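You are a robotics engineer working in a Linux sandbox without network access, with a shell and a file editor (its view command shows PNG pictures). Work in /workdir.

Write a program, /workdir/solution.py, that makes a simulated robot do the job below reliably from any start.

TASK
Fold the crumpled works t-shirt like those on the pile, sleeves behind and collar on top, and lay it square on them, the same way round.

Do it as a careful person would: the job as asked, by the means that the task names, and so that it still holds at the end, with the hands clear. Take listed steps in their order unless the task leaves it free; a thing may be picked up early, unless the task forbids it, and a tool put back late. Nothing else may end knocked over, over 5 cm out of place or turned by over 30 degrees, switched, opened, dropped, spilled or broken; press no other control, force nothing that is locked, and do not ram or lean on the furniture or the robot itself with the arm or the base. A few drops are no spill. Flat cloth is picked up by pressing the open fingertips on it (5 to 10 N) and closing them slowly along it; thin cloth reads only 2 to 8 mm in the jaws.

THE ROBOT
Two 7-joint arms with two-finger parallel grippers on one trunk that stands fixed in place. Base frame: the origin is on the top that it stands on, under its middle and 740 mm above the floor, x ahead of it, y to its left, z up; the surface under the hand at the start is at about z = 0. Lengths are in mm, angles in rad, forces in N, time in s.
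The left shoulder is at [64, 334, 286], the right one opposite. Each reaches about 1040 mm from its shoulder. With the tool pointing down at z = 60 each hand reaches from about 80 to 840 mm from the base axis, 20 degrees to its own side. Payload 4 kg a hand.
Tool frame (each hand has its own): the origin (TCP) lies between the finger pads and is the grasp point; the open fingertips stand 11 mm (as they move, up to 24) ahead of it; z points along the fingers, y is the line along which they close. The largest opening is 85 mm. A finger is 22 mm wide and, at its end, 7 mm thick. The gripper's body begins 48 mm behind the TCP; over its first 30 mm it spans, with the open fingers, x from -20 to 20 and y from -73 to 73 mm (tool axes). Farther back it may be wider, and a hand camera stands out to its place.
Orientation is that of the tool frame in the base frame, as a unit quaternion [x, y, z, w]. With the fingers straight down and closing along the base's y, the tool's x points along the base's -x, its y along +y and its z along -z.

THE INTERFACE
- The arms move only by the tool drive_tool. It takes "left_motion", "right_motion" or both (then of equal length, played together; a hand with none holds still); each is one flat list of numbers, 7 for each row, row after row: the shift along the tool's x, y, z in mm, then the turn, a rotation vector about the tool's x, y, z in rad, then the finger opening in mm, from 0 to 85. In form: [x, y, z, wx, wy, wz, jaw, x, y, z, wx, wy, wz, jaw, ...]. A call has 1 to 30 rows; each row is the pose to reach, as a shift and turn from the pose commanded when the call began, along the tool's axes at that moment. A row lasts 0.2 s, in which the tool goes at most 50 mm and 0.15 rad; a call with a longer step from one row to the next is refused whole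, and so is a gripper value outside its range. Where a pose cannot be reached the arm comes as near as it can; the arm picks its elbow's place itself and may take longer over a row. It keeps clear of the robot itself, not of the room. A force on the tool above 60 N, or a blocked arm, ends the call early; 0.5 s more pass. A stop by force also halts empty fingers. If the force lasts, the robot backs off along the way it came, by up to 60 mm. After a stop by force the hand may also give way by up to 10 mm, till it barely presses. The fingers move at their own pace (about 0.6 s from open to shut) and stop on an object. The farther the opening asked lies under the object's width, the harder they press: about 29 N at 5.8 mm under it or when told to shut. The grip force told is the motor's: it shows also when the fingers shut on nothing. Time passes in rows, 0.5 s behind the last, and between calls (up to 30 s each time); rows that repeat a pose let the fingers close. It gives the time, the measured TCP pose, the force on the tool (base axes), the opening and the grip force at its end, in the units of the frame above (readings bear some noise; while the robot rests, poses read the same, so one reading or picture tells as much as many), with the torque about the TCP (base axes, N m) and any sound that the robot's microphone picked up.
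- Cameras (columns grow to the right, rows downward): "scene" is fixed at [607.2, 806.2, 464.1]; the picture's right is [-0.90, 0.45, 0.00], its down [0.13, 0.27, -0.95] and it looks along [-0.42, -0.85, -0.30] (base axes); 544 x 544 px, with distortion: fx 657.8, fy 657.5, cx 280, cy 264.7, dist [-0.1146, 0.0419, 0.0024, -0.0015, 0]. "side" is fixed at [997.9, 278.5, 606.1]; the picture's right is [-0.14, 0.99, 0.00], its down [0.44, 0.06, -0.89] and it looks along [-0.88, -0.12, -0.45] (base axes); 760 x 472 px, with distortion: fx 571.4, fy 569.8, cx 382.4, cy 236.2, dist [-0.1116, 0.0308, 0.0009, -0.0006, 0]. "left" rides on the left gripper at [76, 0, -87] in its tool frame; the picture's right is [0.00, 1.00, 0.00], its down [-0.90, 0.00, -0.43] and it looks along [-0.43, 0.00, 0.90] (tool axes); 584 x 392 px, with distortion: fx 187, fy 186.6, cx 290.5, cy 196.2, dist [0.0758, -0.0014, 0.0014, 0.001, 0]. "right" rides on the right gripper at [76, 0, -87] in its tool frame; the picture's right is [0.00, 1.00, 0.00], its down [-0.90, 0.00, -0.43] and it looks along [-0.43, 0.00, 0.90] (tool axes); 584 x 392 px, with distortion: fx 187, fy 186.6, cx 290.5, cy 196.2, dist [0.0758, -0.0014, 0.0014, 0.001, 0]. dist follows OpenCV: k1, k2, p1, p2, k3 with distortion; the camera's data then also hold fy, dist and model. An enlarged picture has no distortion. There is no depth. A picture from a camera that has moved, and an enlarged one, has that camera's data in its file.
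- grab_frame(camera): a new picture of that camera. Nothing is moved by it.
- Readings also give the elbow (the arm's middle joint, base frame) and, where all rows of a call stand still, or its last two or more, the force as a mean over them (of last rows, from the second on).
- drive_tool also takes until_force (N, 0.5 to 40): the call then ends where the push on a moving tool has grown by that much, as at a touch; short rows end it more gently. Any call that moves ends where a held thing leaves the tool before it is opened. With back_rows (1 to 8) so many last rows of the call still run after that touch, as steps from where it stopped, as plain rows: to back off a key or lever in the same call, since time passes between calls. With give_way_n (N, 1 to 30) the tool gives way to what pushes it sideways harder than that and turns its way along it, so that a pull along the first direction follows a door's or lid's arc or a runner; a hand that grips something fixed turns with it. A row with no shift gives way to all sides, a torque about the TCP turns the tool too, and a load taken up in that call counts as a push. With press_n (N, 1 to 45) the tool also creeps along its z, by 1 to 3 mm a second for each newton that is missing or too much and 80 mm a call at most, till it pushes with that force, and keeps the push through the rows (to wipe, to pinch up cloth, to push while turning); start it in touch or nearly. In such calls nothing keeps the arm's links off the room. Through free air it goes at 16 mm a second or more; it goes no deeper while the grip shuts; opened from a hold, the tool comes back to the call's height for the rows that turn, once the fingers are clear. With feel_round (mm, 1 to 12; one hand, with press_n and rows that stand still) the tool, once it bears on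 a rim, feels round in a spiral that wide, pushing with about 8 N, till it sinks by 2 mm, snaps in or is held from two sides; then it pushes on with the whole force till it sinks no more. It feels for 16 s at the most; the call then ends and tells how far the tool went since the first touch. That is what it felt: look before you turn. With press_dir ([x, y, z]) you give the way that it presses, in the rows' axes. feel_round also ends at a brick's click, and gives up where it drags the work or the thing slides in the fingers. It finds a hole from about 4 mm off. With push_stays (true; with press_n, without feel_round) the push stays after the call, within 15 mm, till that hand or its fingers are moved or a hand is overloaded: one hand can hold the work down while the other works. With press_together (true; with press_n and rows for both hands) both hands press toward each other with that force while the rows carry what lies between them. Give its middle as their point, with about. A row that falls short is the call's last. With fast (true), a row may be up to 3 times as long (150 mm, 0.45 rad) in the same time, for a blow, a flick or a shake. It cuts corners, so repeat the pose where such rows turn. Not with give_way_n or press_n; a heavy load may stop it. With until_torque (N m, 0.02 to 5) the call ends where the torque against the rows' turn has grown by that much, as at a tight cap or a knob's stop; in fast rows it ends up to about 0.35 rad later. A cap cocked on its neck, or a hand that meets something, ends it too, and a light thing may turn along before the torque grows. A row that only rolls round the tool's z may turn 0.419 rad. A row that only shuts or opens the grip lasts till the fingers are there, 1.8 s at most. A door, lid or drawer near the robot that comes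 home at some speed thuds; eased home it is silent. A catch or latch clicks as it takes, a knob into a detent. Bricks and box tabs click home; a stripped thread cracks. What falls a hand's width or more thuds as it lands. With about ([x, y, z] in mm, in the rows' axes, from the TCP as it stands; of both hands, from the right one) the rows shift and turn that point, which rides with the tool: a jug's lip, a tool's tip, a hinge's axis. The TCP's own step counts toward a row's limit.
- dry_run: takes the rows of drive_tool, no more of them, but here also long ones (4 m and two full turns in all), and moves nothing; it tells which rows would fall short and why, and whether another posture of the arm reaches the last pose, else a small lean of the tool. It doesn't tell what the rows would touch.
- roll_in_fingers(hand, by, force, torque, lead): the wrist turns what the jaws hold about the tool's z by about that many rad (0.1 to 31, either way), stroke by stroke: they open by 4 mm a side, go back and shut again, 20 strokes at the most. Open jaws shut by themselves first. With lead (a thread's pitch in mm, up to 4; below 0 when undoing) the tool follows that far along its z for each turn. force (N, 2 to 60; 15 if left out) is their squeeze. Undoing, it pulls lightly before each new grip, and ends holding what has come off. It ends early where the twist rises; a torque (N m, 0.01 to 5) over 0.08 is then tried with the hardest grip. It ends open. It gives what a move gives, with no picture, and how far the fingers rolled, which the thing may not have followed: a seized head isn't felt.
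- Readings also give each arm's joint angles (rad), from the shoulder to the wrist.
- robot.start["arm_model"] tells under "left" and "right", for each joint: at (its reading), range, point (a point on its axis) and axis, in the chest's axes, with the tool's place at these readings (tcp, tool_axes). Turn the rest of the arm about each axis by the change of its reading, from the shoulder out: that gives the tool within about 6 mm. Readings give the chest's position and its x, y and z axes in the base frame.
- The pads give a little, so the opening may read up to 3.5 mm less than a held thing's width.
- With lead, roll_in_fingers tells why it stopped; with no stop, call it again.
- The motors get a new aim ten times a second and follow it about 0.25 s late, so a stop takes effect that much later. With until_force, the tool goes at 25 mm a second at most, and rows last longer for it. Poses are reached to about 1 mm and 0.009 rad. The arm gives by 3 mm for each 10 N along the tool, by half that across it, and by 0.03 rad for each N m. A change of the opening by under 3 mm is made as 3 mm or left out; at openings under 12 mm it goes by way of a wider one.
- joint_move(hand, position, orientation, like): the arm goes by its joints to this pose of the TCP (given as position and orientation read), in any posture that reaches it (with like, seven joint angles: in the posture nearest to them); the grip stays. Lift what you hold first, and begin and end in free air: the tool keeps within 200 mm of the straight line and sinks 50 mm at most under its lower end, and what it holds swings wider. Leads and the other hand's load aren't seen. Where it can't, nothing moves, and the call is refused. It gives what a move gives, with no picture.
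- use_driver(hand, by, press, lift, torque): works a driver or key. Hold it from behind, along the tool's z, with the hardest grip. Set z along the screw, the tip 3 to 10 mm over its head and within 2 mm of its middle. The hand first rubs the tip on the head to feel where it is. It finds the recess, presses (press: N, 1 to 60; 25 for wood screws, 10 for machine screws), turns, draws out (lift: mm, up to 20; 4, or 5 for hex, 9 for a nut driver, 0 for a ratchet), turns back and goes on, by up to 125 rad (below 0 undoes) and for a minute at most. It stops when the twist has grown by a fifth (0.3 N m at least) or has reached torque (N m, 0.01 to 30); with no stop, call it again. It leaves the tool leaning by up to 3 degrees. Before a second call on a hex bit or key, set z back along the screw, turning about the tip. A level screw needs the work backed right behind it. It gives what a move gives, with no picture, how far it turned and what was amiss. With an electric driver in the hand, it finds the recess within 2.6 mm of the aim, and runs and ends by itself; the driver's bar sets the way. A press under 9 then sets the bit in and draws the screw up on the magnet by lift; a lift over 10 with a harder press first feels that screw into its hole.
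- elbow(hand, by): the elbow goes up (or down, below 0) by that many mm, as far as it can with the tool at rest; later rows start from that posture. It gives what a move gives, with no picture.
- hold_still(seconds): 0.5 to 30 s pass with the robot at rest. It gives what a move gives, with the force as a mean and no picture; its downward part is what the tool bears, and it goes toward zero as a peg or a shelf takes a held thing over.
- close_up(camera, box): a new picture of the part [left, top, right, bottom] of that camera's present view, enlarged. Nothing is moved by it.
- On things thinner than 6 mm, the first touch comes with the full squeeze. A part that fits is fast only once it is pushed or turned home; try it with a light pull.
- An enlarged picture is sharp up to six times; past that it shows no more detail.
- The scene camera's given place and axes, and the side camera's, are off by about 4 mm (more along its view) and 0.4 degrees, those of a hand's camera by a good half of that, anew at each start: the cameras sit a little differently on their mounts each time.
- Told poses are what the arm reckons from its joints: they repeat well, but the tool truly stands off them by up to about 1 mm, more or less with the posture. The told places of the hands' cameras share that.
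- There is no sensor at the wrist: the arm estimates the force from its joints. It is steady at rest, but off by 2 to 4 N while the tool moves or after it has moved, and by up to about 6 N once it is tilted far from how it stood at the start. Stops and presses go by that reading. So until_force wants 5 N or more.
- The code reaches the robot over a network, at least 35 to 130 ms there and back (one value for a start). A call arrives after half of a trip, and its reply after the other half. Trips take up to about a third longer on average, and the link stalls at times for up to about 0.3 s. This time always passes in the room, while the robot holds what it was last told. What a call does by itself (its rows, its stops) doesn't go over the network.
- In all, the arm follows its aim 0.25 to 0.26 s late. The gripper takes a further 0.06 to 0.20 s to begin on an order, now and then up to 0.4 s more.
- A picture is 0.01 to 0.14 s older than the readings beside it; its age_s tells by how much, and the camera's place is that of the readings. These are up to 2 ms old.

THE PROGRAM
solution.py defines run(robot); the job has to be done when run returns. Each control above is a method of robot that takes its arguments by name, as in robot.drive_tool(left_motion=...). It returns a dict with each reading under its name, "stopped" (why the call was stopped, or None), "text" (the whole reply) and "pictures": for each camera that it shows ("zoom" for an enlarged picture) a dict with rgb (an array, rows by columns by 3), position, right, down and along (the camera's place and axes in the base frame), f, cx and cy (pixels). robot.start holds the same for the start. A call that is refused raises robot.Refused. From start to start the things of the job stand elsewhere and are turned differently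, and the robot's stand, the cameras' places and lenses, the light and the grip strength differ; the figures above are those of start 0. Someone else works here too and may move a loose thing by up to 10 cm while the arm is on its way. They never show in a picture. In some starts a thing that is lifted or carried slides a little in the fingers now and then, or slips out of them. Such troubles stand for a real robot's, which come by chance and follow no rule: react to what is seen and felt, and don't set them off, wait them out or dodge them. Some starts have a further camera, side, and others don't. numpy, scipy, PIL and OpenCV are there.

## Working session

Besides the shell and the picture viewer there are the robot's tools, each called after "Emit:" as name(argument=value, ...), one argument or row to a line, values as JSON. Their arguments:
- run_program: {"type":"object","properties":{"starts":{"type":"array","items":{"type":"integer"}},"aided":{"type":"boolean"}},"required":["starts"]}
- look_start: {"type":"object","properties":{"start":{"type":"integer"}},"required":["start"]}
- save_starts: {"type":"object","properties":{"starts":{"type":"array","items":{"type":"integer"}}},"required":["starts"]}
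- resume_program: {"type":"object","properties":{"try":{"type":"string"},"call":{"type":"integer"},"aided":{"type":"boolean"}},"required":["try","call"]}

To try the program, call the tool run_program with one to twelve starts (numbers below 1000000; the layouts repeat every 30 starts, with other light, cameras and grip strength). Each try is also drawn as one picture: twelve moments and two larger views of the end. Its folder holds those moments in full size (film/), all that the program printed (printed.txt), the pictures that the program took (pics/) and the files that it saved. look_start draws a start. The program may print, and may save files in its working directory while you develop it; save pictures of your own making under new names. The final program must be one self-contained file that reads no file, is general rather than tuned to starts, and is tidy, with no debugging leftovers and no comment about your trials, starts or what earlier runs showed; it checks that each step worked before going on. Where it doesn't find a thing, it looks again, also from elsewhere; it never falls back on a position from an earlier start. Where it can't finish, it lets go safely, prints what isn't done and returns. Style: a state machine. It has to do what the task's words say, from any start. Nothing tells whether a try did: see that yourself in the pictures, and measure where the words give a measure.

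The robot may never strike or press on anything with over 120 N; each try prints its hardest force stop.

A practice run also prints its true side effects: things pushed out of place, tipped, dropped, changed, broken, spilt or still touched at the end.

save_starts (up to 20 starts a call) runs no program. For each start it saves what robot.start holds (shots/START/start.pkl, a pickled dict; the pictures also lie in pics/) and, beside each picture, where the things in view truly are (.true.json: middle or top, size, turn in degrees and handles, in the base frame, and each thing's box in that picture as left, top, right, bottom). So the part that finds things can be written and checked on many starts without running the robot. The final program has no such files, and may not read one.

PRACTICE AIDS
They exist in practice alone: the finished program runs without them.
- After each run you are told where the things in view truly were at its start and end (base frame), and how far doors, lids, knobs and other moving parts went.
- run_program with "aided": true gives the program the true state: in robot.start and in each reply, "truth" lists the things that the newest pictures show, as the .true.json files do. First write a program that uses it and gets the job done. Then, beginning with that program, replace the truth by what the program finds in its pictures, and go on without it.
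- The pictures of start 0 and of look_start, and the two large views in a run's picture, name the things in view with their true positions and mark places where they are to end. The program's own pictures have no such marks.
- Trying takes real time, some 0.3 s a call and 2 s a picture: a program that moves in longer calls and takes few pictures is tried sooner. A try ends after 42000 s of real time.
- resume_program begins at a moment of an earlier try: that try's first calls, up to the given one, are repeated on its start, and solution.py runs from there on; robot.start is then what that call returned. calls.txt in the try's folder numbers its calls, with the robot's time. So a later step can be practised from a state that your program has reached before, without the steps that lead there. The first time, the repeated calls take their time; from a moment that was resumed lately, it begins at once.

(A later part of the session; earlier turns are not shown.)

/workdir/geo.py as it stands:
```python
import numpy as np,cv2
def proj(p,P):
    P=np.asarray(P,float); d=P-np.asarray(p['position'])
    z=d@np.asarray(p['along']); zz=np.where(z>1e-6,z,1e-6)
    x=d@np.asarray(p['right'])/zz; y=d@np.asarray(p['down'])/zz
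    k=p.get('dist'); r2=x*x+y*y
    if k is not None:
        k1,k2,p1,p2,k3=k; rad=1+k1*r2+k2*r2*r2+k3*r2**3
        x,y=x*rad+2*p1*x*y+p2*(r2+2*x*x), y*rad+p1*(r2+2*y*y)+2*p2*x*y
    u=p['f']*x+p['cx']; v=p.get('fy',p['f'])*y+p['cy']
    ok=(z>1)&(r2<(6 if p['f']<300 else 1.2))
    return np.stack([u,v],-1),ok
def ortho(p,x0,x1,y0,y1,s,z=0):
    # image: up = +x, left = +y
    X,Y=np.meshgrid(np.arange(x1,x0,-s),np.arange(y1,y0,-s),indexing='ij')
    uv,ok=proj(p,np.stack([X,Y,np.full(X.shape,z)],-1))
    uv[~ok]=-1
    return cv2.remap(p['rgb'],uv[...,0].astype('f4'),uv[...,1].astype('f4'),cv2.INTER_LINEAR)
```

```bash
cd /workdir; cat sim/mock.py; echo -------; cat sim/cloth.py; echo ------; cat sim/jit.py | head -50
```

```text
import sys,os,time,pickle,copy,numpy as np,cv2
H=os.path.dirname(os.path.abspath(__file__)); sys.path[:0]=[H,H+'/..',H+'/../src']
from scipy.spatial.transform import Rotation as Rot
from cloth import *
from base0 import Arm
from geo import proj
A=np.array; Z=A([0,0,1.])
PILE={0:(600,426,45),1:(671,497,45),2:(565,391,45),7:(530,356,45),9:(565,320,45),10:(127,-576,-90),14:(177,-626,-90),16:(426,-459,-45),20:(-356,530,135),23:(459,285,45),26:(494,249,45),29:(123,626,90)}
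for k,l in {0:(3,17),1:(4,5,6,19,22),2:(21,),7:(8,11,12,13,15,18,24,27),14:(25,28)}.items():
    for i in l: PILE[i]=PILE[k]
def tipoff(j): return 24-13*(j/85)**2.2
def segd(a,b,c,d):
    e1,e2,q=b-a,d-c,a-c; aa,bb,cc,dd,ee=(e1*e1).sum(-1)+1e-9,(e1*e2).sum(-1),(e2*e2).sum(-1)+1e-9,(e1*q).sum(-1),(e2*q).sum(-1)
    u=np.clip((bb*ee-cc*dd)/(aa*cc-bb*bb+1e-6),0,1); w=np.clip((bb*u+ee)/cc,0,1); u=np.clip((bb*w-dd)/aa,0,1)
    return np.linalg.norm(q+u[...,None]*e1-w[...,None]*e2,axis=-1)
MAST=[(A([0,0,0.]),A([0,0,60.]),47),(A([-90,0,105.]),A([75,0,105.]),24),(A([-10,0,110.]),A([-185,0,740.]),17),(A([-185,0,740.]),A([-170,0,950.]),17)]
def tube(a,b,r,n=8):
    d=b-a+1e-3; L=np.linalg.norm(d); d/=L; u=np.cross(d,[.3,.5,.8]); u/=np.linalg.norm(u); w=np.cross(d,u); t=np.arange(n)*2*np.pi/n; ring=np.outer(np.cos(t),u)+np.outer(np.sin(t),w)
    rs=[(-.9*r,0.),(-.6*r,.75*r)]+[(x,r) for x in np.linspace(0,L,int(L/40)+2)]+[(L+.6*r,.75*r),(L+.9*r,0.)]
    V=np.vstack([a+d*x+ring*q for x,q in rs]); i=np.arange(n); j=(i+1)%n
    return V,np.vstack([np.c_[i,j,j+n]+k*n for k in range(len(rs)-1)]+[np.c_[i,j+n,i+n]+k*n for k in range(len(rs)-1)])
def crossings(c):
    from scipy.spatial import cKDTree
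    x=c.x[:,:3].astype(float); P=cKDTree(x[c.E].mean(1)).sparse_distance_matrix(cKDTree(x[c.T].mean(1)),40,output_type='ndarray'); E,T=c.E[P['i']],c.T[P['j']]
    ok=~(E[:,:,None]==T[:,None,:]).any((1,2)); E,T=E[ok],T[ok]; o=x[E[:,0]]; d=x[E[:,1]]-o; e1=x[T[:,1]]-x[T[:,0]]; e2=x[T[:,2]]-x[T[:,0]]; h=np.cross(d,e2); f=1/((e1*h).sum(1)+1e-12); w=o-x[T[:,0]]
    u=f*(w*h).sum(1); q=np.cross(w,e1); v=f*(d*q).sum(1); t=f*(e2*q).sum(1); return int(((u>0)&(v>0)&(u+v<1)&(t>0)&(t<1)).sum())
def heap(seed,kw):
    f=f'{H}/heap_{seed}_{int(sum(np.ravel(np.hstack([np.ravel(v) for v in kw.get("G",GEO).values()]))**2))}_{kw.get("sp",27)}.npy'
    if os.path.exists(f): return np.load(f)
    c=Cloth(**kw); rs=np.random.RandomState(seed); box=A([mkbox((0,0,-50),0,(3000,3000,50),.9)]); c.x[:,2]+=5
    i=c.corners[3]; c.x[:,:2]-=c.x[i,:2]; c.im[i]=0
    for k in range(1050):
        c.v[i,:3]=[0,0,400] if k<250 else [0,0,0] if k<400 else [200*np.cos(k/20+seed),200*np.sin(k/20+seed),-250] if k<740 else np.clip((A([260,0,120 if k<820 else 4])+c.x[:,:3].mean(0)*[1,1,0]-c.x[i,:3])*5,-250,250)
        if k>950: c.im[i]=1
        if 250<k<400: c.v*=np.float32(.95)
        c.advance(box,None)
        if k%100==0: print(k,crossings(c),end='; ')
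    x=c.x.copy(); x[:,:2]-=x[:,:2].mean(0); np.save(f,x); return x
class Refused(Exception): pass
class Mock:
    Refused=Refused
    def __init__(s,start,seed=0,out='/tmp/mock',aided=False,kw={}):
        import sheet; os.chdir(H+'/..'); d=sheet.load(start%30); s.out=out; os.makedirs(out,exist_ok=True); s.aided=aided; s.rs=np.random.RandomState(seed+start)
        s.arm={h:Arm(d['arm_model'][h],A(d['chest position'])) for h in('left','right')}; s.q={h:a.q0.copy() for h,a in s.arm.items()}; s.qa=copy.deepcopy(s.q)
        s.cmd={h:a.fk(a.q0)[:2] for h,a in s.arm.items()}; s.jaw={h:85. for h in s.arm}; s.jc=dict(s.jaw); s.held={h:None for h in s.arm}; s.F={h:np.zeros(3) for h in s.arm}
        x,y,a=PILE[start%30]; s.o=A([x,y,0.]); s.a=np.radians(a); s.U=A([np.cos(s.a),np.sin(s.a),0]); s.V=np.cross(Z,s.U); s.pile=s.o.copy(); s.pa=s.a+np.radians(1)
        s.c=Cloth(**kw); t=[t for t in sheet.truth(start%30) if t['name']=='works t-shirt'][0]; x=heap(seed,kw)
        x[:,:3]=Rot.from_euler('z',np.angle(complex(*(A(t['own_corners'][3])-t['centre'])[:2])/complex(*x[s.c.corners[3],:2]))).apply(x[:,:3])+[*t['centre'][:2],0]; s.c.x[:]=x
        s.t=0.; s.cams={k:{a:b for a,b in p.items() if a!='rgb'} for k,p in d['pictures'].items()}; s.rays={}; s.warn={}; s.film=[]; s.n=0; s.prev=None; s.pen={h:0. for h in s.arm}; s.calm=100; s.armed={h:True for h in s.arm}
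        s.slip=None
        s.start=s.reply(); s.start['arm_model']=d['arm_model']; s.start['pictures']={k:s.picture(k) for k in s.cams}; s.cpu=time.process_time(); os.chdir(out)
    def caps(s):
        out=list(MAST)
        for h,a in s.arm.items():
            p,R,P,_=a.fk(s.qa[h]); T=lambda *v:p+R@A(v,float); j=s.jaw[h]/2
            out+=[(P[0]*[1,1,0],P[1],46),(P[1],P[3],48),(P[3],P[5],42),(P[5],T(0,0,-95),42),(T(0,-j*.5-25,-62),T(0,j*.5+25,-62),19),(T(30,0,-105),T(76,0,-97),19),(T(-52,-30,-150),T(-52,30,-150),20),
                  (T(0,j+9,-45),T(0,j+5,tipoff(2*j)-8),8),(T(0,-j-9,-45),T(0,-j-5,tipoff(2*j)-8),8)]
        return [A(x,float) for x in zip(*out)]
    def support(s,p):
        q=p-s.pile; U=A([np.cos(s.pa),np.sin(s.pa),0])
        if abs(q@U)<143 and abs(q@np.cross(Z,U))<186: return 37.
        q=p-s.o; return 0. if -1125<q@s.U<475 and -227<q@s.V<523 else -740.
    def note(s,k,v):
        if v<0 and (k not in s.warn or v<s.warn[k]-10): s.warn[k]=v; print(f'!! t={s.t:.1f} {k} {v:.0f}')
    def tick(s):
        c=s.c; s.t+=.01; pose={}
        for h,a in s.arm.items():
            s.qa[h]=s.qa[h]+(s.q[h]-s.qa[h])*.07; p,R=pose[h]=a.fk(s.qa[h])[:2]; j0=s.jaw[h]
            s.jaw[h]=j=j0+np.clip(max(s.jc[h],3.+min(len(s.held[h][0])*.3,8) if s.held[h] else 0)-j0,-1.4,1.4)
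            if s.jc[h]<10 and j<j0 and s.held[h] is None and s.armed[h]:
                s.armed[h]=False; L=(c.x[:,:3]-p)@R; tip=tipoff(j)+7; ins=lambda L,w:(abs(L[:,0])<w)&(abs(L[:,1])<j/2+4)&(L[:,2]>-30)&(L[:,2]<tip)
                ids=set(np.nonzero(ins(L,14))[0])
                for w in([1/3]*3,[.5,.5,0],[0,.5,.5],[.5,0,.5]):
                    for t in c.T[ins(np.einsum('k,ikj->ij',A(w),L[c.T]),8)]:
                        if not ids&set(t): ids.add(t[np.argmin(abs(L[t,0])+.3*abs(L[t,1])+np.maximum(L[t,2]-tip,0))])
                ids=A([i for i in ids if c.im[i]>0],int)
                if len(ids): s.held[h]=(ids,L[ids],j); c.im[ids]=0
            if s.jc[h]>=10: s.armed[h]=True
            if s.held[h] and s.jc[h]>=10 and j>s.held[h][2]*0+14 and j>j0: c.im[s.held[h][0]]=1; s.held[h]=None
            if s.held[h]:
                ids,L,js=s.held[h]; k=max(j/js,.3); L=L*[1,k,1]; L[:,2]-=(1-k)*np.maximum(min(js/2,25)-abs(L[:,1])/k,0)*.7*(L[:,2]>8)
                w=p+L@R.T; w[:,2]=np.maximum(w[:,2],np.minimum(c.x[ids,2],s.support(p)+1.3)); c.v[ids,:3]=(w-c.x[ids,:3])*100
            tips=[p+R@A([x,y*(j/2+3),tipoff(j)]) for x in(-11,11) for y in(-1,1)]; lo=min(tips,key=lambda t:t[2]); sup=s.support(lo)
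            if sup>0 and lo[2]<28:
                U=A([np.cos(s.pa),np.sin(s.pa),0]); V=np.cross(Z,U); q=lo-s.pile; du,dv=143-abs(q@U),186-abs(q@V); s.pile-=U*np.sign(q@U)*du if du<dv else V*np.sign(q@V)*dv; sup=0
            s.pen[h]=max(0,sup+2-lo[2]); s.F[h]=s.F[h]*.8+.2*(Z*s.pen[h]*3.3+(c.force[s.held[h][0]].sum(0) if s.held[h] and hasattr(c,'force') else 0))
        a,b,r=s.caps(); vel=(a+b)*50-s.prev if s.prev is not None else 0*a; s.prev=(a+b)*50
        if round(s.t*100)%10==0:
            for k,h in((4,'left'),(13,'right')):
                i=np.arange(k+1,k+9); o=np.r_[0:4,(13 if k==4 else 4):(22 if k==4 else 13)]; D=segd(a[i,None],b[i,None],a[o],b[o])-r[i,None]-r[o]
                s.note(h+' vs robot',D.min()); s.note(h+' vs own base',(segd(a[i[2:]],b[i[2:]],a[k],b[k])-r[i[2:]]-r[k]).min())
                pts=np.vstack([a[i]+(b[i]-a[i])*t for t in np.linspace(0,1,5)]); rr=np.tile(r[i],5); v=(pts-s.o)@s.V; u=(pts-s.o)@s.U
                s.note(h+' vs panel',np.where((u>-1160)&(u<510),np.maximum(abs(v-520)-25,pts[:,2]-460)-rr,9).min())
                s.note(h+' vs table',min(p[2]-q-s.support(p) for p,q in zip(pts,rr) if q>10)); s.note(h+' tip force',12-s.pen[h])
        near=(np.linalg.norm(vel,axis=1)>2)&((np.minimum(a,b)-r[:,None]-20<c.x[:,:3].max(0))&(np.maximum(a,b)+r[:,None]+20>c.x[:,:3].min(0))).all(1)
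        moving=np.abs(c.v).max()>15 or (near.any() and (segd(c.x[::3,None,:3],c.x[::3,None,:3],a[near],b[near])-r[near]).min()<35)
        s.calm=0 if moving else s.calm+1
        if s.calm<30:
            box=A([mkbox(s.o-325*s.U+148*s.V-20*Z,s.a,(800,375,20),.4),mkbox(s.pile+10*Z,s.pa,(143,186,27),.6),mkbox(s.o-325*s.U+543*s.V+230*Z,s.a,(800,20,230),.3),mkbox((0,0,-790),0,(3000,3000,50),.5)])
            m=r>10; c.advance(box,(a[m],b[m],vel[m],r[m]))
        if s.t>=len(s.film)*1.: s.film.append((c.x[:,:3].copy(),a,b,r,s.pile.copy(),s.t))
    def wait(s,t):
        for _ in range(int(round(t*100))): s.tick()
    def enter(s): s.wait(min(30,time.process_time()-s.cpu)+.1)
    def leave(s,d): s.cpu=time.process_time(); return d
    def truth(s):
        x=s.c.x[:,:3].astype(float); return [dict(name='works t-shirt',centre=x.mean(0).round().tolist(),own_corners=x[s.c.corners].round().tolist(),neck=x[s.c.neck].round().tolist(),top_z=x[:,2].max(),lies_open=0),
            dict(name='folded works t-shirt',centre=[*s.pile[:2].round().tolist(),29.],yaw=round(np.degrees(s.pa)))]
    def reply(s,stopped=None,text=''):
        d={'stopped':stopped,'text':text,'time':round(s.t,1),'pictures':{},'chest position':[0,0,285.9]}
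        for h,a in s.arm.items():
            p,R,P,_=a.fk(s.qa[h]); d.update({h+'_position':(p+Z*s.pen[h]).round(1).tolist(),h+'_orientation':Rot.from_matrix(R).as_quat().round(3).tolist(),h+'_ft_force':(s.F[h]+s.rs.normal(0,.7,3)).round(1).tolist(),h+'_width':round(s.jaw[h],1),h+'_grasp_force':0,h+'_joint angles':s.qa[h].round(3).tolist(),h+'_elbow':P[3].round().tolist()})
        if s.aided: d['truth']=s.truth()
        return d
    def solve(s,h,p,R,q):
        a=s.arm[h]; q,_=a.ik(p,R,q,up=True,n=17); t,Rr=a.fk(q)[:2]; return q,max(np.linalg.norm(t-p),Rot.from_matrix(R@Rr.T).magnitude()*100)
    def drive_tool(s,left_motion=None,right_motion=None,until_force=None,press_n=None,fast=False,**kw):
        M={h:A(m,float).reshape(-1,7) for h,m in(('left',left_motion),('right',right_motion)) if m is not None}; k=3 if fast else 1
        if len({len(m) for m in M.values()})>1: raise Refused('unequal')
        for m in M.values():
            r=Rot.from_rotvec(np.vstack([np.zeros(3),m[:,3:6]]))
            if len(m)>30 or np.linalg.norm(np.diff(np.vstack([np.zeros(3),m[:,:3]]),axis=0),axis=1).max()>50*k or (r[:-1].inv()*r[1:]).magnitude().max()>.15*k or m[:,6].min()<0 or m[:,6].max()>85: raise Refused('step too long')
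        s.enter(); base=dict(s.cmd); stop=None; text=''; F0={h:s.F[h].copy() for h in M}; creep={h:0. for h in M}
        for i in range(len(next(iter(M.values())))):
            q0=dict(s.q); q1={}; dur=.2; short=False
            for h,m in M.items():
                p0,R0=base[h]; p,R=p0+R0@m[i,:3],R0@Rot.from_rotvec(m[i,3:6]).as_matrix(); dist=np.linalg.norm(p+R[:,2]*creep[h]-s.cmd[h][0])
                if press_n: creep[h]+=np.clip((press_n-s.F[h][2])/3.3,-8,4)
                p=p+R[:,2]*creep[h]; q1[h],e=s.solve(h,p,R,s.q[h])
                if e>6: short=True; text=f'{h} falls short by {e:.0f} in row {i}'; print('!! t=%.1f'%s.t,text,q1[h].round(2)); p,R=s.arm[h].fk(q1[h])[:2]
                if dist<.5 and abs(m[i,6]-s.jc[h])>3: dur=max(dur,.4+abs(m[i,6]-s.jaw[h])/140)
                s.cmd[h]=(p,R); s.jc[h]=m[i,6]; dur=max(dur,np.abs(q1[h]-q0[h]).max()/(1.2*k),dist/25 if until_force else 0)
            n=int(round(dur*100))
            for t in range(n):
                for h in M: s.q[h]=q0[h]+(q1[h]-q0[h])*(t+1)/n
                s.tick()
                if any(np.linalg.norm(s.F[h]-F0[h])>(until_force or 60) for h in M): stop='force'; break
            if stop:
                for h in M: s.q[h]=s.qa[h].copy(); s.cmd[h]=s.arm[h].fk(s.q[h])[:2]
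            if stop or short: break
        s.wait(.5); return s.leave(s.reply(stop,text))
    def joint_move(s,hand,position,orientation,like=None):
        s.enter(); R=Rot.from_quat(orientation).as_matrix(); q,e=s.solve(hand,A(position,float),R,s.q[hand] if like is None else like)
        if e>4: s.cpu=time.process_time(); raise Refused('no way')
        q0=s.q[hand]; n=int(max(1,np.abs(q-q0).max()/.9)*100)
        for t in range(n): s.q[hand]=q0+(q-q0)*(t+1)/n; s.tick()
        s.cmd[hand]=(A(position,float),R); s.wait(.5); return s.leave(s.reply())
    def hold_still(s,seconds): s.enter(); s.wait(seconds); return s.leave(s.reply())
    def camera(s,k):
        p=dict(s.cams[k])
        if k in s.arm:
            t,R=s.arm[k].fk(s.qa[k])[:2]; p.update(position=t+R@[76,0,-87],right=R[:,1],down=R@[-.9023,0,-.431],along=R@[-.431,0,.9023])
        return p
    def draw(s,p,W,Hh,state=None):
        key=(W,Hh,p['f'],p['cx'],p['cy'])
        if key not in s.rays:
            uv=np.stack(np.meshgrid(np.arange(W),np.arange(Hh)),-1).reshape(-1,1,2).astype('f4'); K=A([[p['f'],0,p['cx']],[0,p.get('fy',p['f']),p['cy']],[0,0,1]])
            r=cv2.undistortPointsIter(uv,K,A(p.get('dist',np.zeros(5)),float),None,None,(3,40,1e-6)).reshape(Hh,W,2)
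            if len(s.rays)>8: s.rays={}
            s.rays[key]=r
        r=s.rays[key]; D=(r[...,:1]*p['right']+r[...,1:]*p['down']+p['along']).astype('f4'); o=A(p['position']); im=np.zeros((Hh,W,3),'f4')+[200,200,195]; dep=np.full((Hh,W),1e5)
        def plane(n,d,test,col):
            t=(d-o@n)/(D@n+1e-9); P=o+D*t[...,None]-s.o; m=(t>0)&(t<dep)&test(P@s.U,P@s.V,P[...,2]); dep[m]=t[m]; im[m]=col
        plane(Z,-740,lambda u,v,z:abs(u)<6000,(88,125,108)); plane(Z,0,lambda u,v,z:(u>-1125)&(u<475)&(v>-227)&(v<523),(165,155,128))
        plane(s.V,s.o@s.V+523,lambda u,v,z:(u>-1125)&(u<475)&(z>0)&(z<460),(155,165,160)); plane(s.V,s.o@s.V+521,lambda u,v,z:(u>-560)&(u<-90)&(z>370)&(z<440),(45,75,150))
        x,a,b,rr,pile=state[:5] if state else (s.c.x[:,:3],*s.caps(),s.pile); c=s.c; Vs=[x]; Ts=[c.T]; col=[np.tile([58,85,145],(len(c.T),1))]; n=len(x)
        for i in range(len(a)):
            V,T=tube(a[i],b[i],rr[i]*(.85 if i>3 and (i-4)%9>2 else 1)); Vs.append(V); Ts.append(T+n); n+=len(V); col.append(np.tile((50,52,68) if i<4 else (205,205,205) if (i-4)%9<3 else (40,40,40),(len(T),1)))
        U=A([np.cos(s.pa),np.sin(s.pa),0]); Vv=np.cross(Z,U); gu,gv=np.meshgrid(np.r_[-143,np.linspace(-143,143,21),143],np.r_[-1,np.linspace(-1,1,15),1]); top=np.where(abs(gu)>85,186-(abs(gu)-85)*.33,186-20*np.sqrt(np.maximum(0,1-(gu/85)**2)))
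        gv=np.where(gv>0,gv*top,gv*186); gz=np.zeros(gu.shape); gz[1:-1,1:-1]=37; V=(pile+gu[...,None]*U+gv[...,None]*Vv+gz[...,None]*Z).reshape(-1,3); i=(np.arange(16)[:,None]*23+np.arange(22)).ravel()
        T=np.vstack([np.c_[i,i+1,i+24],np.c_[i,i+24,i+23]]); Vs.append(V); Ts.append(T+n); col.append(np.tile([58,85,145],(len(T),1)))
        V=np.vstack(Vs); T=np.vstack(Ts); col=np.vstack(col); uv,ok=proj(p,V); z=(V-o)@p['along']; zb,tid,bc=render(np.c_[uv,np.where(ok&(z>12),1/np.maximum(z,1),-1)],T,W,Hh)
< truncated lines 173-241 >
...=lo[i]; H=hi[i]; i1=Tr[3*i]; i2=Tr[3*i+1]; i3=Tr[3*i+2]
        for j in range(first[i],last[i]):
            if (anygt(xs[j],H)|anygt(l,xs[j]))!=0: continue
            i0=order[j]
            if i0==i1 or i0==i2 or i0==i3: continue
'''+ind(VT,12)+'''
            rv=lane(W,0)*v[i0]+lane(W,1)*v[i1]+lane(W,2)*v[i2]+lane(W,3)*v[i3]; r=h+T*sqrt(dot(rv,rv))
            if d2<r*r and m<cap:
                out[4*m]=i0; out[4*m+1]=i1; out[4*m+2]=i2; out[4*m+3]=i3; m+=1
    return m
''')
def narrow(K,L,n): return f'''
            for j in range({n}):
                i0={L}[4*j]; i1={L}[4*j+1]; i2={L}[4*j+2]; i3={L}[4*j+3]
'''+ind(K,16)+'''
                if d2<hm*hm and d2>1e-4 and nc<39000:
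                    ww=vec(im[i0],im[i1],im[i2],im[i3])*W; s=dot(ww,W)
                    if s>0.1:
                        ci[4*nc]=i0; ci[4*nc+1]=i1; ci[4*nc+2]=i2; ci[4*nc+3]=i3
                        cd[3*nc]=D/sqrt(d2); cd[3*nc+1]=W; cd[3*nc+2]=ww/s; nc+=1
'''
FRIC='''
dp=p-x0[i]-ov; dp=dp-N*dot(dp,N); p=p+N*pen-dp*min(1.,mu*pen/(sqrt(dot(dp,dp))+1e-9))
'''
step=C('''
def f(x:F,x0:F,v:F,im:S,nv:i,nrm:F,E:I,rest:S,ne:i,Bi:I,Bk:F,nb:i,vt:I,nvt:i,ee:I,nee:i,ci:I,cd:F,P:S,nsub:i,box:F,nbox:i,cap:F,capi:I,ncap:i,re:F):
    dt=P[0]; h=P[1]; mus=P[2]; al=P[3]; drag=P[4]; damp=P[5]; hm=h+P[6]; ed=P[7]; bd=P[8]; ac=P[9]; nc=0; Z=vec(0.,0.,1.,0.); g=Z*(-9810.*dt); idt=1./dt
    for k in range(nsub):
        if (k&3)==0:
            nc=0
'''+narrow(VT,'vt','nvt')+narrow(EE,'ee','nee')+'''
        if (k&1)==0:
          for j in range(nb):
            i0=Bi[4*j]; i1=Bi[4*j+1]; i2=Bi[4*j+2]; i3=Bi[4*j+3]; K=Bk[j]; k0=lane(K,0); k1=lane(K,1); k2=lane(K,2); k3=lane(K,3)
            D=(k0*x[i0]+k1*x[i1]+k2*x[i2]+k3*x[i3]+bd*(k0*v[i0]+k1*v[i1]+k2*v[i2]+k3*v[i3]))*(2.*dt)
            v[i0]-=D*k0*im[i0]; v[i1]-=D*k1*im[i1]; v[i2]-=D*k2*im[i2]; v[i3]-=D*k3*im[i3]
        for i in range(nv):
            p=x[i]; x0[i]=p; q=v[i]
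            if im[i]>0.:
                N=nrm[i]; a=dot(q,N); q=q+g-(N*(a*abs(a)*drag)+q*damp)*dt
            x[i]=p+q*dt
        for j in range(ne):
            i0=E[2*j]; i1=E[2*j+1]; D=x[i0]-x[i1]; l=sqrt(dot(D,D))+1e-6; a=im[i0]; b=im[i1]; N=D/l; c=l-rest[j]; s=al
            if c<0.: s=ac
            D=N*((c+ed*s*dot(N,D-x0[i0]+x0[i1]))/((a+b)*(1.+ed*s)+s))
            x[i0]-=D*a; x[i1]+=D*b; re[i0]-=D; re[i1]+=D
        for j in range(nc):
            i0=ci[4*j]; i1=ci[4*j+1]; i2=ci[4*j+2]; i3=ci[4*j+3]; N=cd[3*j]; W=cd[3*j+1]
            k0=lane(W,0); k1=lane(W,1); k2=lane(W,2); k3=lane(W,3)
            D=k0*x[i0]+k1*x[i1]+k2*x[i2]+k3*x[i3]; pen=h-dot(D,N)
            if pen>0.:
                dp=D-(k0*x0[i0]+k1*x0[i1]+k2*x0[i2]+k3*x0[i3]); a=dot(dp,N); pen=min(pen,max(-a,0.)+0.15); dp=dp-N*a
                D=N*pen-dp*min(1.,mus*pen/(sqrt(dot(dp,dp))+1e-9)); W=cd[3*j+2]
                x[i0]+=D*lane(W,0); x[i1]+=D*lane(W,1); x[i2]+=D*lane(W,2); x[i3]+=D*lane(W,3)
        for j in range(ncap):
            i=capi[2*j]; i1=capi[2*j+1]*4; p=x[i]; ov=cap[i1+2]*dt; A=cap[i1]+ov*k; e1=cap[i1+1]; mu=0.3
            D=p-A; D=D-e1*min(max(dot(D,e1)/(dot(e1,e1)+1e-6),0.),1.); l=sqrt(dot(D,D))+1e-6; pen=min(cap[i1+3]-l,0.5)
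            if pen>0. and im[i]>0.:
                N=D/l
'''+ind(FRIC,16)+'''
                x[i]=p
        for j in range(nbox):
            A=box[5*j]; e1=box[5*j+1]; e2=cross(Z,e1); H=box[5*j+2]; mu=box[5*j+3]; ov=box[5*j+4]*dt; A=A+ov*k; top=lane(A+H,2)+h
            for i in range(nv):
                p=x[i]
                if lane(p,2)>top: continue
                q=p-A; q=vec(dot(q,e1),dot(q,e2),lane(q,2),0.); D=H-abs(q)+0.5*h; pen=min(min(lane(D,0),lane(D,1)),lane(D,2))
                if pen>0. and im[i]>0.:
                    if pen==lane(D,2): N=Z*lane(q,2)
                    elif pen==lane(D,0): N=e1*lane(q,0)
                    else: N=e2*lane(q,1)
                    N=N/sqrt(dot(N,N)); pen=min(pen,1.)
'''+ind(FRIC,20)+'''
                    x[i]=p
        for i in range(nv):
            v[i]=(x[i]-x0[i])*idt
    return nc
''')
raster=C('''
def f(V:F,T:I,n:i,W:i,H:i,zb:S,tid:I,bc:F):
    for t in range(n):
        a=V[T[3*t]]; b=V[T[3*t+1]]; c=V[T[3*t+2]]; lo=min(min(a,b),c); hi=max(max(a,b),c)
        if lane(lo,2)<=0.: continue
        x0=int(max(lane(lo,0),0.)); x1=int(min(lane(hi,0)+1.,W*1.)); y0=int(max(lane(lo,1),0.)); y1=int(min(lane(hi,1)+1.,H*1.))
        X=vec(lane(a,0),lane(b,0),lane(c,0),0.); Y=vec(lane(a,1),lane(b,1),lane(c,1),0.); Zi=vec(lane(a,2),lane(b,2),lane(c,2),0.); O=vec(1.,1.,1.,0.)
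        ar=dot(cross(X,Y),O)
        if abs(ar)<1e-4: continue
        for y in range(y0,y1):
            for x in range(x0,x1):
                w=cross(X-O*x,Y-O*y)/ar
                if anygt(-1e-5,w)!=0: continue
                z=dot(w,Zi); k=y*W+x
                if z>zb[k]:
                    zb[k]=z; tid[k]=t; bc[k]=w*Zi/z
    return 0
''')
def pad(a): return np.ascontiguousarray(np.c_[np.clip(a,-1e9,1e9),np.zeros(len(a))],'f4')
GEO=dict(neck=(76,0),sh=(205,-66),tip=(366,-150),cuff=(302,-275),pit=(225,-245),hem=(225,-655),nf=85,nb=18)
def pattern(G,sp):
    def seg(a,b): a,b=np.array(a,float),np.array(b,float); n=max(1,round(np.linalg.norm(b-a)/sp)); return [a+(b-a)*i/n for i in range(n)]
    pts=[];key={};tris=[];panel=[]
    for side in(0,1):
        half=[]
        for a,b,seam in(('neck','sh',1),('sh','tip',1),('tip','cuff',0),('cuff','pit',1),('pit','hem',1)):
            half+=[(p,seam or i==0) for i,p in enumerate(seg(G[a],G[b]))]
        half.append((np.array(G['hem'],float),1)); M=np.array([-1,1])
        B=half+[(p,0) for p in seg(G['hem'],G['hem']*M)[1:]]+[(p*M,s) for p,s in half[::-1]]
        dp=G['nb'] if side else G['nf']; n=7 if side else 9
        B+=[(np.array([-G['neck'][0]*np.cos(t),-dp*np.sin(t)]),0) for t in np.linspace(0,np.pi,n+1)[1:-1]]
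        poly=np.array([p for p,_ in B],'f4'); rs=np.random.RandomState(side)
        for r,y in enumerate(np.arange(G['hem'][1],0,sp*.866)):
            for x in np.arange(-20,21)*sp+(r+side)%2*sp/2:
                p=np.array([x,y])+rs.uniform(-.12,.12,2)*sp
                if cv2.pointPolygonTest(poly,tuple(p),True)>.55*sp: B.append((p,0))
        ids=[]
        for p,s in B:
            k=(round(p[0],2),round(p[1],2),-1 if s else side)
            if k not in key: key[k]=len(pts); pts.append([p[0],p[1],0 if s else (1,-1)[side]])
            ids.append(key[k])
        P=np.array([p for p,_ in B]); ids=np.array(ids)
        for t in Delaunay(P).simplices:
            u,w=P[t[1]]-P[t[0]],P[t[2]]-P[t[0]]; ar=u[0]*w[1]-u[1]*w[0]
            if abs(ar)>20 and cv2.pointPolygonTest(poly,tuple(P[t].mean(0)),True)>1:
                if all(pts[i][2]==0 for i in ids[t]) and side: continue
                tris.append(ids[t if (ar>0)!=bool(side) else t[::-1]]); panel.append(side)
    return np.array(pts),np.array(tris,'i4'),np.array(panel)
class Cloth:
    def __init__(s,G=GEO,sp=24,bend=12.,h=3.0,mu=.6,seam=.1,stiff=150.,mass=.18):
        s.G=G; s.uv,s.T,s.panel=pattern(G,sp); s.n=n=len(s.uv); X=s.uv[:,:2]; ed={}
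        for k,t in enumerate(s.T):
            for i in range(3): ed.setdefault(tuple(sorted((t[i],t[(i+1)%3]))),[]).append((t[(i+2)%3],k))
        s.E=np.array(list(ed),'i4'); s.rest=np.linalg.norm(X[s.E[:,0]]-X[s.E[:,1]],axis=1).astype('f4')
        cr=lambda a,b:a[...,0]*b[...,1]-a[...,1]*b[...,0]
        ar=abs(cr(X[s.T[:,1]]-X[s.T[:,0]],X[s.T[:,2]]-X[s.T[:,0]]))/2; s.area=ar.sum(); av=s.area/n; s.m=mass/n
        cot=lambda a,b:a@b/abs(cr(a,b)); Bi=[];Bk=[]
        for (a,b),o in ed.items():
            if len(o)!=2: continue
            (c,t1),(d,t2)=o; e0=X[b]-X[a]; c1,c2,c3,c4=cot(e0,X[c]-X[a]),cot(e0,X[d]-X[a]),cot(-e0,X[c]-X[b]),cot(-e0,X[d]-X[b])
            k=bend**3*9810/av*3/(ar[t1]+ar[t2])/3*(seam if s.panel[t1]!=s.panel[t2] else 1)
            Bi.append([a,b,c,d]); Bk.append(np.array([c3+c4,c1+c2,-c1-c3,-c2-c4])*np.sqrt(k))
        s.Bi=np.array(Bi,'i4'); s.Bk=np.array(Bk,'f4'); s.dt=5e-4; s.h=h
        al=s.m/stiff/s.dt**2
        s.P=np.array([s.dt,h,mu,al,3e-3,.6,2.3,1.5,1e-3,al*6],'f4')
        s.x=pad(s.uv*[1,1,1.6]); s.v=np.zeros_like(s.x); s.x0=s.x.copy(); s.im=np.ones(n,'f4'); s.re=s.v.copy()
        s.vt=np.zeros(4*100000,'i4'); s.ee=np.zeros(4*200000,'i4'); s.ci=np.zeros(4*40000,'i4'); s.cd=np.zeros((3*40000,4),'f4')
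        near=lambda p:int(np.argmin(np.linalg.norm(X-p,axis=1)+(s.uv[:,2]>0)*50)); M=np.array([-1,1])
        s.corners=[near(G['hem']*M),near(G['hem']),near(G['tip']*M),near(G['tip'])]; s.neck=near([0,-G['nb']]); s.k=0
    def normals(s):
        x=s.x[:,:3]; f=np.cross(x[s.T[:,1]]-x[s.T[:,0]],x[s.T[:,2]]-x[s.T[:,0]])
        N=np.stack([np.bincount(s.T.ravel(),np.repeat(f[:,k],3),s.n) for k in range(3)],1); return N/(np.linalg.norm(N,axis=1)[:,None]+1e-9)
    def advance(s,box,caps,nsub=20):
        """box: rows of 5 vec4; caps: (A,B,vel,r) arrays"""
        x=s.x; T=nsub*s.dt; P=np.array([s.h+3.5,T*1.2],'f4'); ax=int(np.argmax(x.var(0)))
        if s.k%3==0 or not hasattr(s,'nrm'): s.nrm=pad(s.normals())
        s.k+=1; dv=(s.v-s.v.mean(0))*np.float32(T); xl=x+np.minimum(dv,0); xh=x+np.maximum(dv,0); m=np.float32(P[0]/2)
        lo=np.minimum(xl[s.E[:,0]],xl[s.E[:,1]])-m; hi=np.maximum(xh[s.E[:,0]],xh[s.E[:,1]])+m; o=np.argsort(lo[:,ax]); lo=lo[o]; hi=hi[o]
        nee=broad_ee(x,lo,hi,lo[:,ax].copy(),hi[:,ax].copy(),s.E[o],len(o),s.ee,200000,s.v,P)
        m=np.float32(P[0]+np.percentile(np.abs(dv).max(1),95)); a,b,c=s.T.T
        lo=np.minimum(np.minimum(xl[a],xl[b]),xl[c])-m; hi=np.maximum(np.maximum(xh[a],xh[b]),xh[c])+m; o=np.argsort(x[:,ax]).astype('i4'); xs=x[o]; k=xs[:,ax].copy()
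        nvt=broad_vt(x,lo,hi,np.searchsorted(k,lo[:,ax]).astype('i4'),np.searchsorted(k,hi[:,ax]).astype('i4'),s.T,len(s.T),xs,o,s.vt,100000,s.v,P)
        cap=np.zeros((4,4),'f4'); capi=np.zeros((0,2),'i4')
        if caps is not None:
            A,B,V,r=caps; ok=((np.minimum(A,B)-r[:,None]-15<x[:,:3].max(0))&(np.maximum(A,B)+r[:,None]+15>x[:,:3].min(0))).all(1)
            if ok.any():
                A,B,V,r=[t[ok].astype('f4') for t in(A,B,V,r)]; e=B-A; D=x[:,None,:3]-A; t=np.clip(np.einsum('ijk,jk->ij',D,e)/((e*e).sum(1)+1e-6),0,1)
                D-=t[...,None]*e; capi=np.ascontiguousarray(np.argwhere(np.einsum('ijk,ijk->ij',D,D)<(r+12)**2),'i4')
                cap=np.ascontiguousarray(np.stack([pad(A),pad(e),pad(V),np.repeat(r[:,None],4,1)],1),'f4')
        s.re[:]=0
        s.nc=step(x,s.x0,s.v,s.im,s.n,s.nrm,s.E,s.rest,len(s.E),s.Bi,s.Bk,len(s.Bi),s.vt,nvt,s.ee,nee,s.ci,s.cd,s.P,nsub,box,len(box),cap,capi,len(capi),s.re)
        s.force=s.re[:,:3]*(s.m/s.dt**2/nsub/1000); s.stat=(nvt,nee,s.nc)
def mkbox(c,yaw,half,mu,vel=(0,0,0)): return np.array([[*c,0],[np.cos(yaw),np.sin(yaw),0,0],[*half,0],[mu]*4,[*vel,0]],'f4')
def render(V,T,W,H):
    zb=np.zeros(W*H,'f4'); tid=np.full(W*H,-1,'i4'); bc=np.zeros((W*H,4),'f4'); raster(pad(V),np.ascontiguousarray(T,'i4'),len(T),W,H,zb,tid,bc)
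    return zb.reshape(H,W),tid.reshape(H,W),bc.reshape(H,W,4)[...,:3]
def quick(c,az=0,el=0,size=400,span=1100,ctr=None):
    x=c.x[:,:3]; f=np.array([np.cos(az)*np.cos(el),np.sin(az)*np.cos(el),np.sin(el)]); r=np.array([-np.sin(az),np.cos(az),0]); d=np.cross(r,f)
    q=x-((x.min(0)+x.max(0))/2 if ctr is None else ctr); k=size/span
    zb,tid,bc=render(np.c_[q@r*k+size/2,q@d*k+size/2,5000+q@f],c.T,size,size)
    N=(c.normals()[c.T[tid]]*bc[...,None]).sum(-2); sh=.25+.75*np.abs(N@(f*.8+r*.4-d*.45)); col=np.array([[210,120,60],[150,150,60]])[c.panel[tid]]
    return np.where(tid[...,None]>=0,col*sh[...,None],225).clip(0,255).astype('u1')
if __name__=='__main__':
    import time
    c=Cloth(); print(c.n,len(c.T),len(c.E),c.area); box=np.array([mkbox((0,0,-50),0,(2000,2000,50),.4)]); c.x[:,2]+=5; ims=[]
    t=time.time(); i=c.corners[3]; c.im[i]=0
    for k in range(1200):
        c.v[i,:3]=[0,0,0] if k<50 else [-100,-100,300] if k<380 else [0,0,0] if k<600 else [0,0,-300] if k<890 else [0,0,0]
        if k==900: c.im[i]=1
        c.advance(box,None)
        if k%150==149 or k==40: print(k,c.stat,round(time.time()-t,1),c.x[c.corners,2].round(),c.force[i].round(2),np.abs(c.v).mean()); ims.append(quick(c,0,.3 if k>100 else 1.5))
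    cv2.imwrite('../v/a.png',np.vstack([np.hstack(ims[:4]),np.hstack(ims[4:8])]))
------
"""Tiny Python-subset -> x86-64 compiler. Floats are 4-lane vectors (scalars are broadcast).
arg kinds: F (float32 n x 4), S (float32 scalars), I (int32), i (int)."""
import ast,inspect,textwrap,struct,mmap,ctypes,numpy as np
G=[0,1,2,6,8,9,10,11]; RSP=4; RBX=3
class C:
    def __init__(s,src):
        s.b=bytearray(); s.var={}; s.top=0; s.pool=np.zeros((256,4),'f4'); s.np=0; s.cs={}; s.lab=[]; s.fix=[]; s.loops=[]
        fn=ast.parse(textwrap.dedent(src)).body[0]; s.kinds=[a.annotation.id if isinstance(a.annotation,ast.Name) else a.annotation.value for a in fn.args.args]
        s.e(0x53,0x48,0x81,0xEC); s.b+=struct.pack('<i',8192)
        s.e(0x48,0xBB); s.b+=struct.pack('<Q',s.pool.ctypes.data)
        for k,a in enumerate(fn.args.args):
            s.gm(0x8B,0,7,8*k); s.gm(0x89,0,RSP,s.slot(a.arg,s.kinds[k]))
        s.end=s.L()
        for st in fn.body: s.st(st)
        s.at(s.end); s.e(0x48,0x81,0xC4); s.b+=struct.pack('<i',8192); s.e(0x5B,0xC3)
        for p,l in s.fix: s.b[p:p+4]=struct.pack('<i',s.lab[l]-p-4)
        s.m=mmap.mmap(-1,len(s.b),prot=7); s.m.write(s.b)
        s.f=ctypes.CFUNCTYPE(ctypes.c_int64,ctypes.c_void_p)(ctypes.addressof(ctypes.c_char.from_buffer(s.m)))
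    def __call__(s,*a):
        assert len(a)==len(s.kinds)
        for x,k in zip(a,s.kinds):
            if k!='i': assert x.flags.c_contiguous and x.dtype==('i4' if k=='I' else 'f4'),(k,x.dtype)
        t=np.array([x if k=='i' else x.ctypes.data for x,k in zip(a,s.kinds)],'i8'); return s.f(t.ctypes.data)
    def e(s,*x): s.b+=bytes(x)
    def L(s): s.lab.append(None); return len(s.lab)-1
    def at(s,l): s.lab[l]=len(s.b)
    def j(s,cc,l): s.e(*((0xE9,) if cc is None else (0x0F,0x80+cc))); s.fix.append((len(s.b),l)); s.b+=bytes(4)
    def slot(s,n,t):
        if n not in s.var: s.var[n]=(s.top,t); s.top+=16
        assert s.var[n][1]==t,n
        return s.var[n][0]
    def mem(s,r,b,d):
        s.e(0x80|(r&7)<<3|(b&7))
        if b&7==4: s.e(0x24)
        s.b+=struct.pack('<i',d)
    def gm(s,op,r,b,d,w=1): s.e(0x40|w<<3|(r>>3)<<2|b>>3,*(op if isinstance(op,tuple) else(op,))); s.mem(r,b,d)
    def gr(s,op,r,b): s.e(0x48|(r>>3)<<2|b>>3,*(op if isinstance(op,tuple) else(op,)),0xC0|(r&7)<<3|b&7)
    def vx(s,op,r,v,rm,pp=0,mm=1,w=0,imm=None):
        b=rm[0] if isinstance(rm,tuple) else rm
        s.e(0xC4,(~r>>3&1)<<7|64|(~b>>3&1)<<5|mm,w<<7|(~v&15)<<3|pp,op)
        if isinstance(rm,tuple): s.mem(r,*rm)
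        else: s.e(0xC0|(r&7)<<3|b&7)
        if imm is not None: s.e(imm)
    def const(s,v):
        if v not in s.cs:
            s.cs[v]=s.np
            if v=='abs': s.pool.view('u4')[s.np]=0x7fffffff
            else: s.pool[s.np]=v
            s.np+=1
        return (RBX,16*s.cs[v])
```

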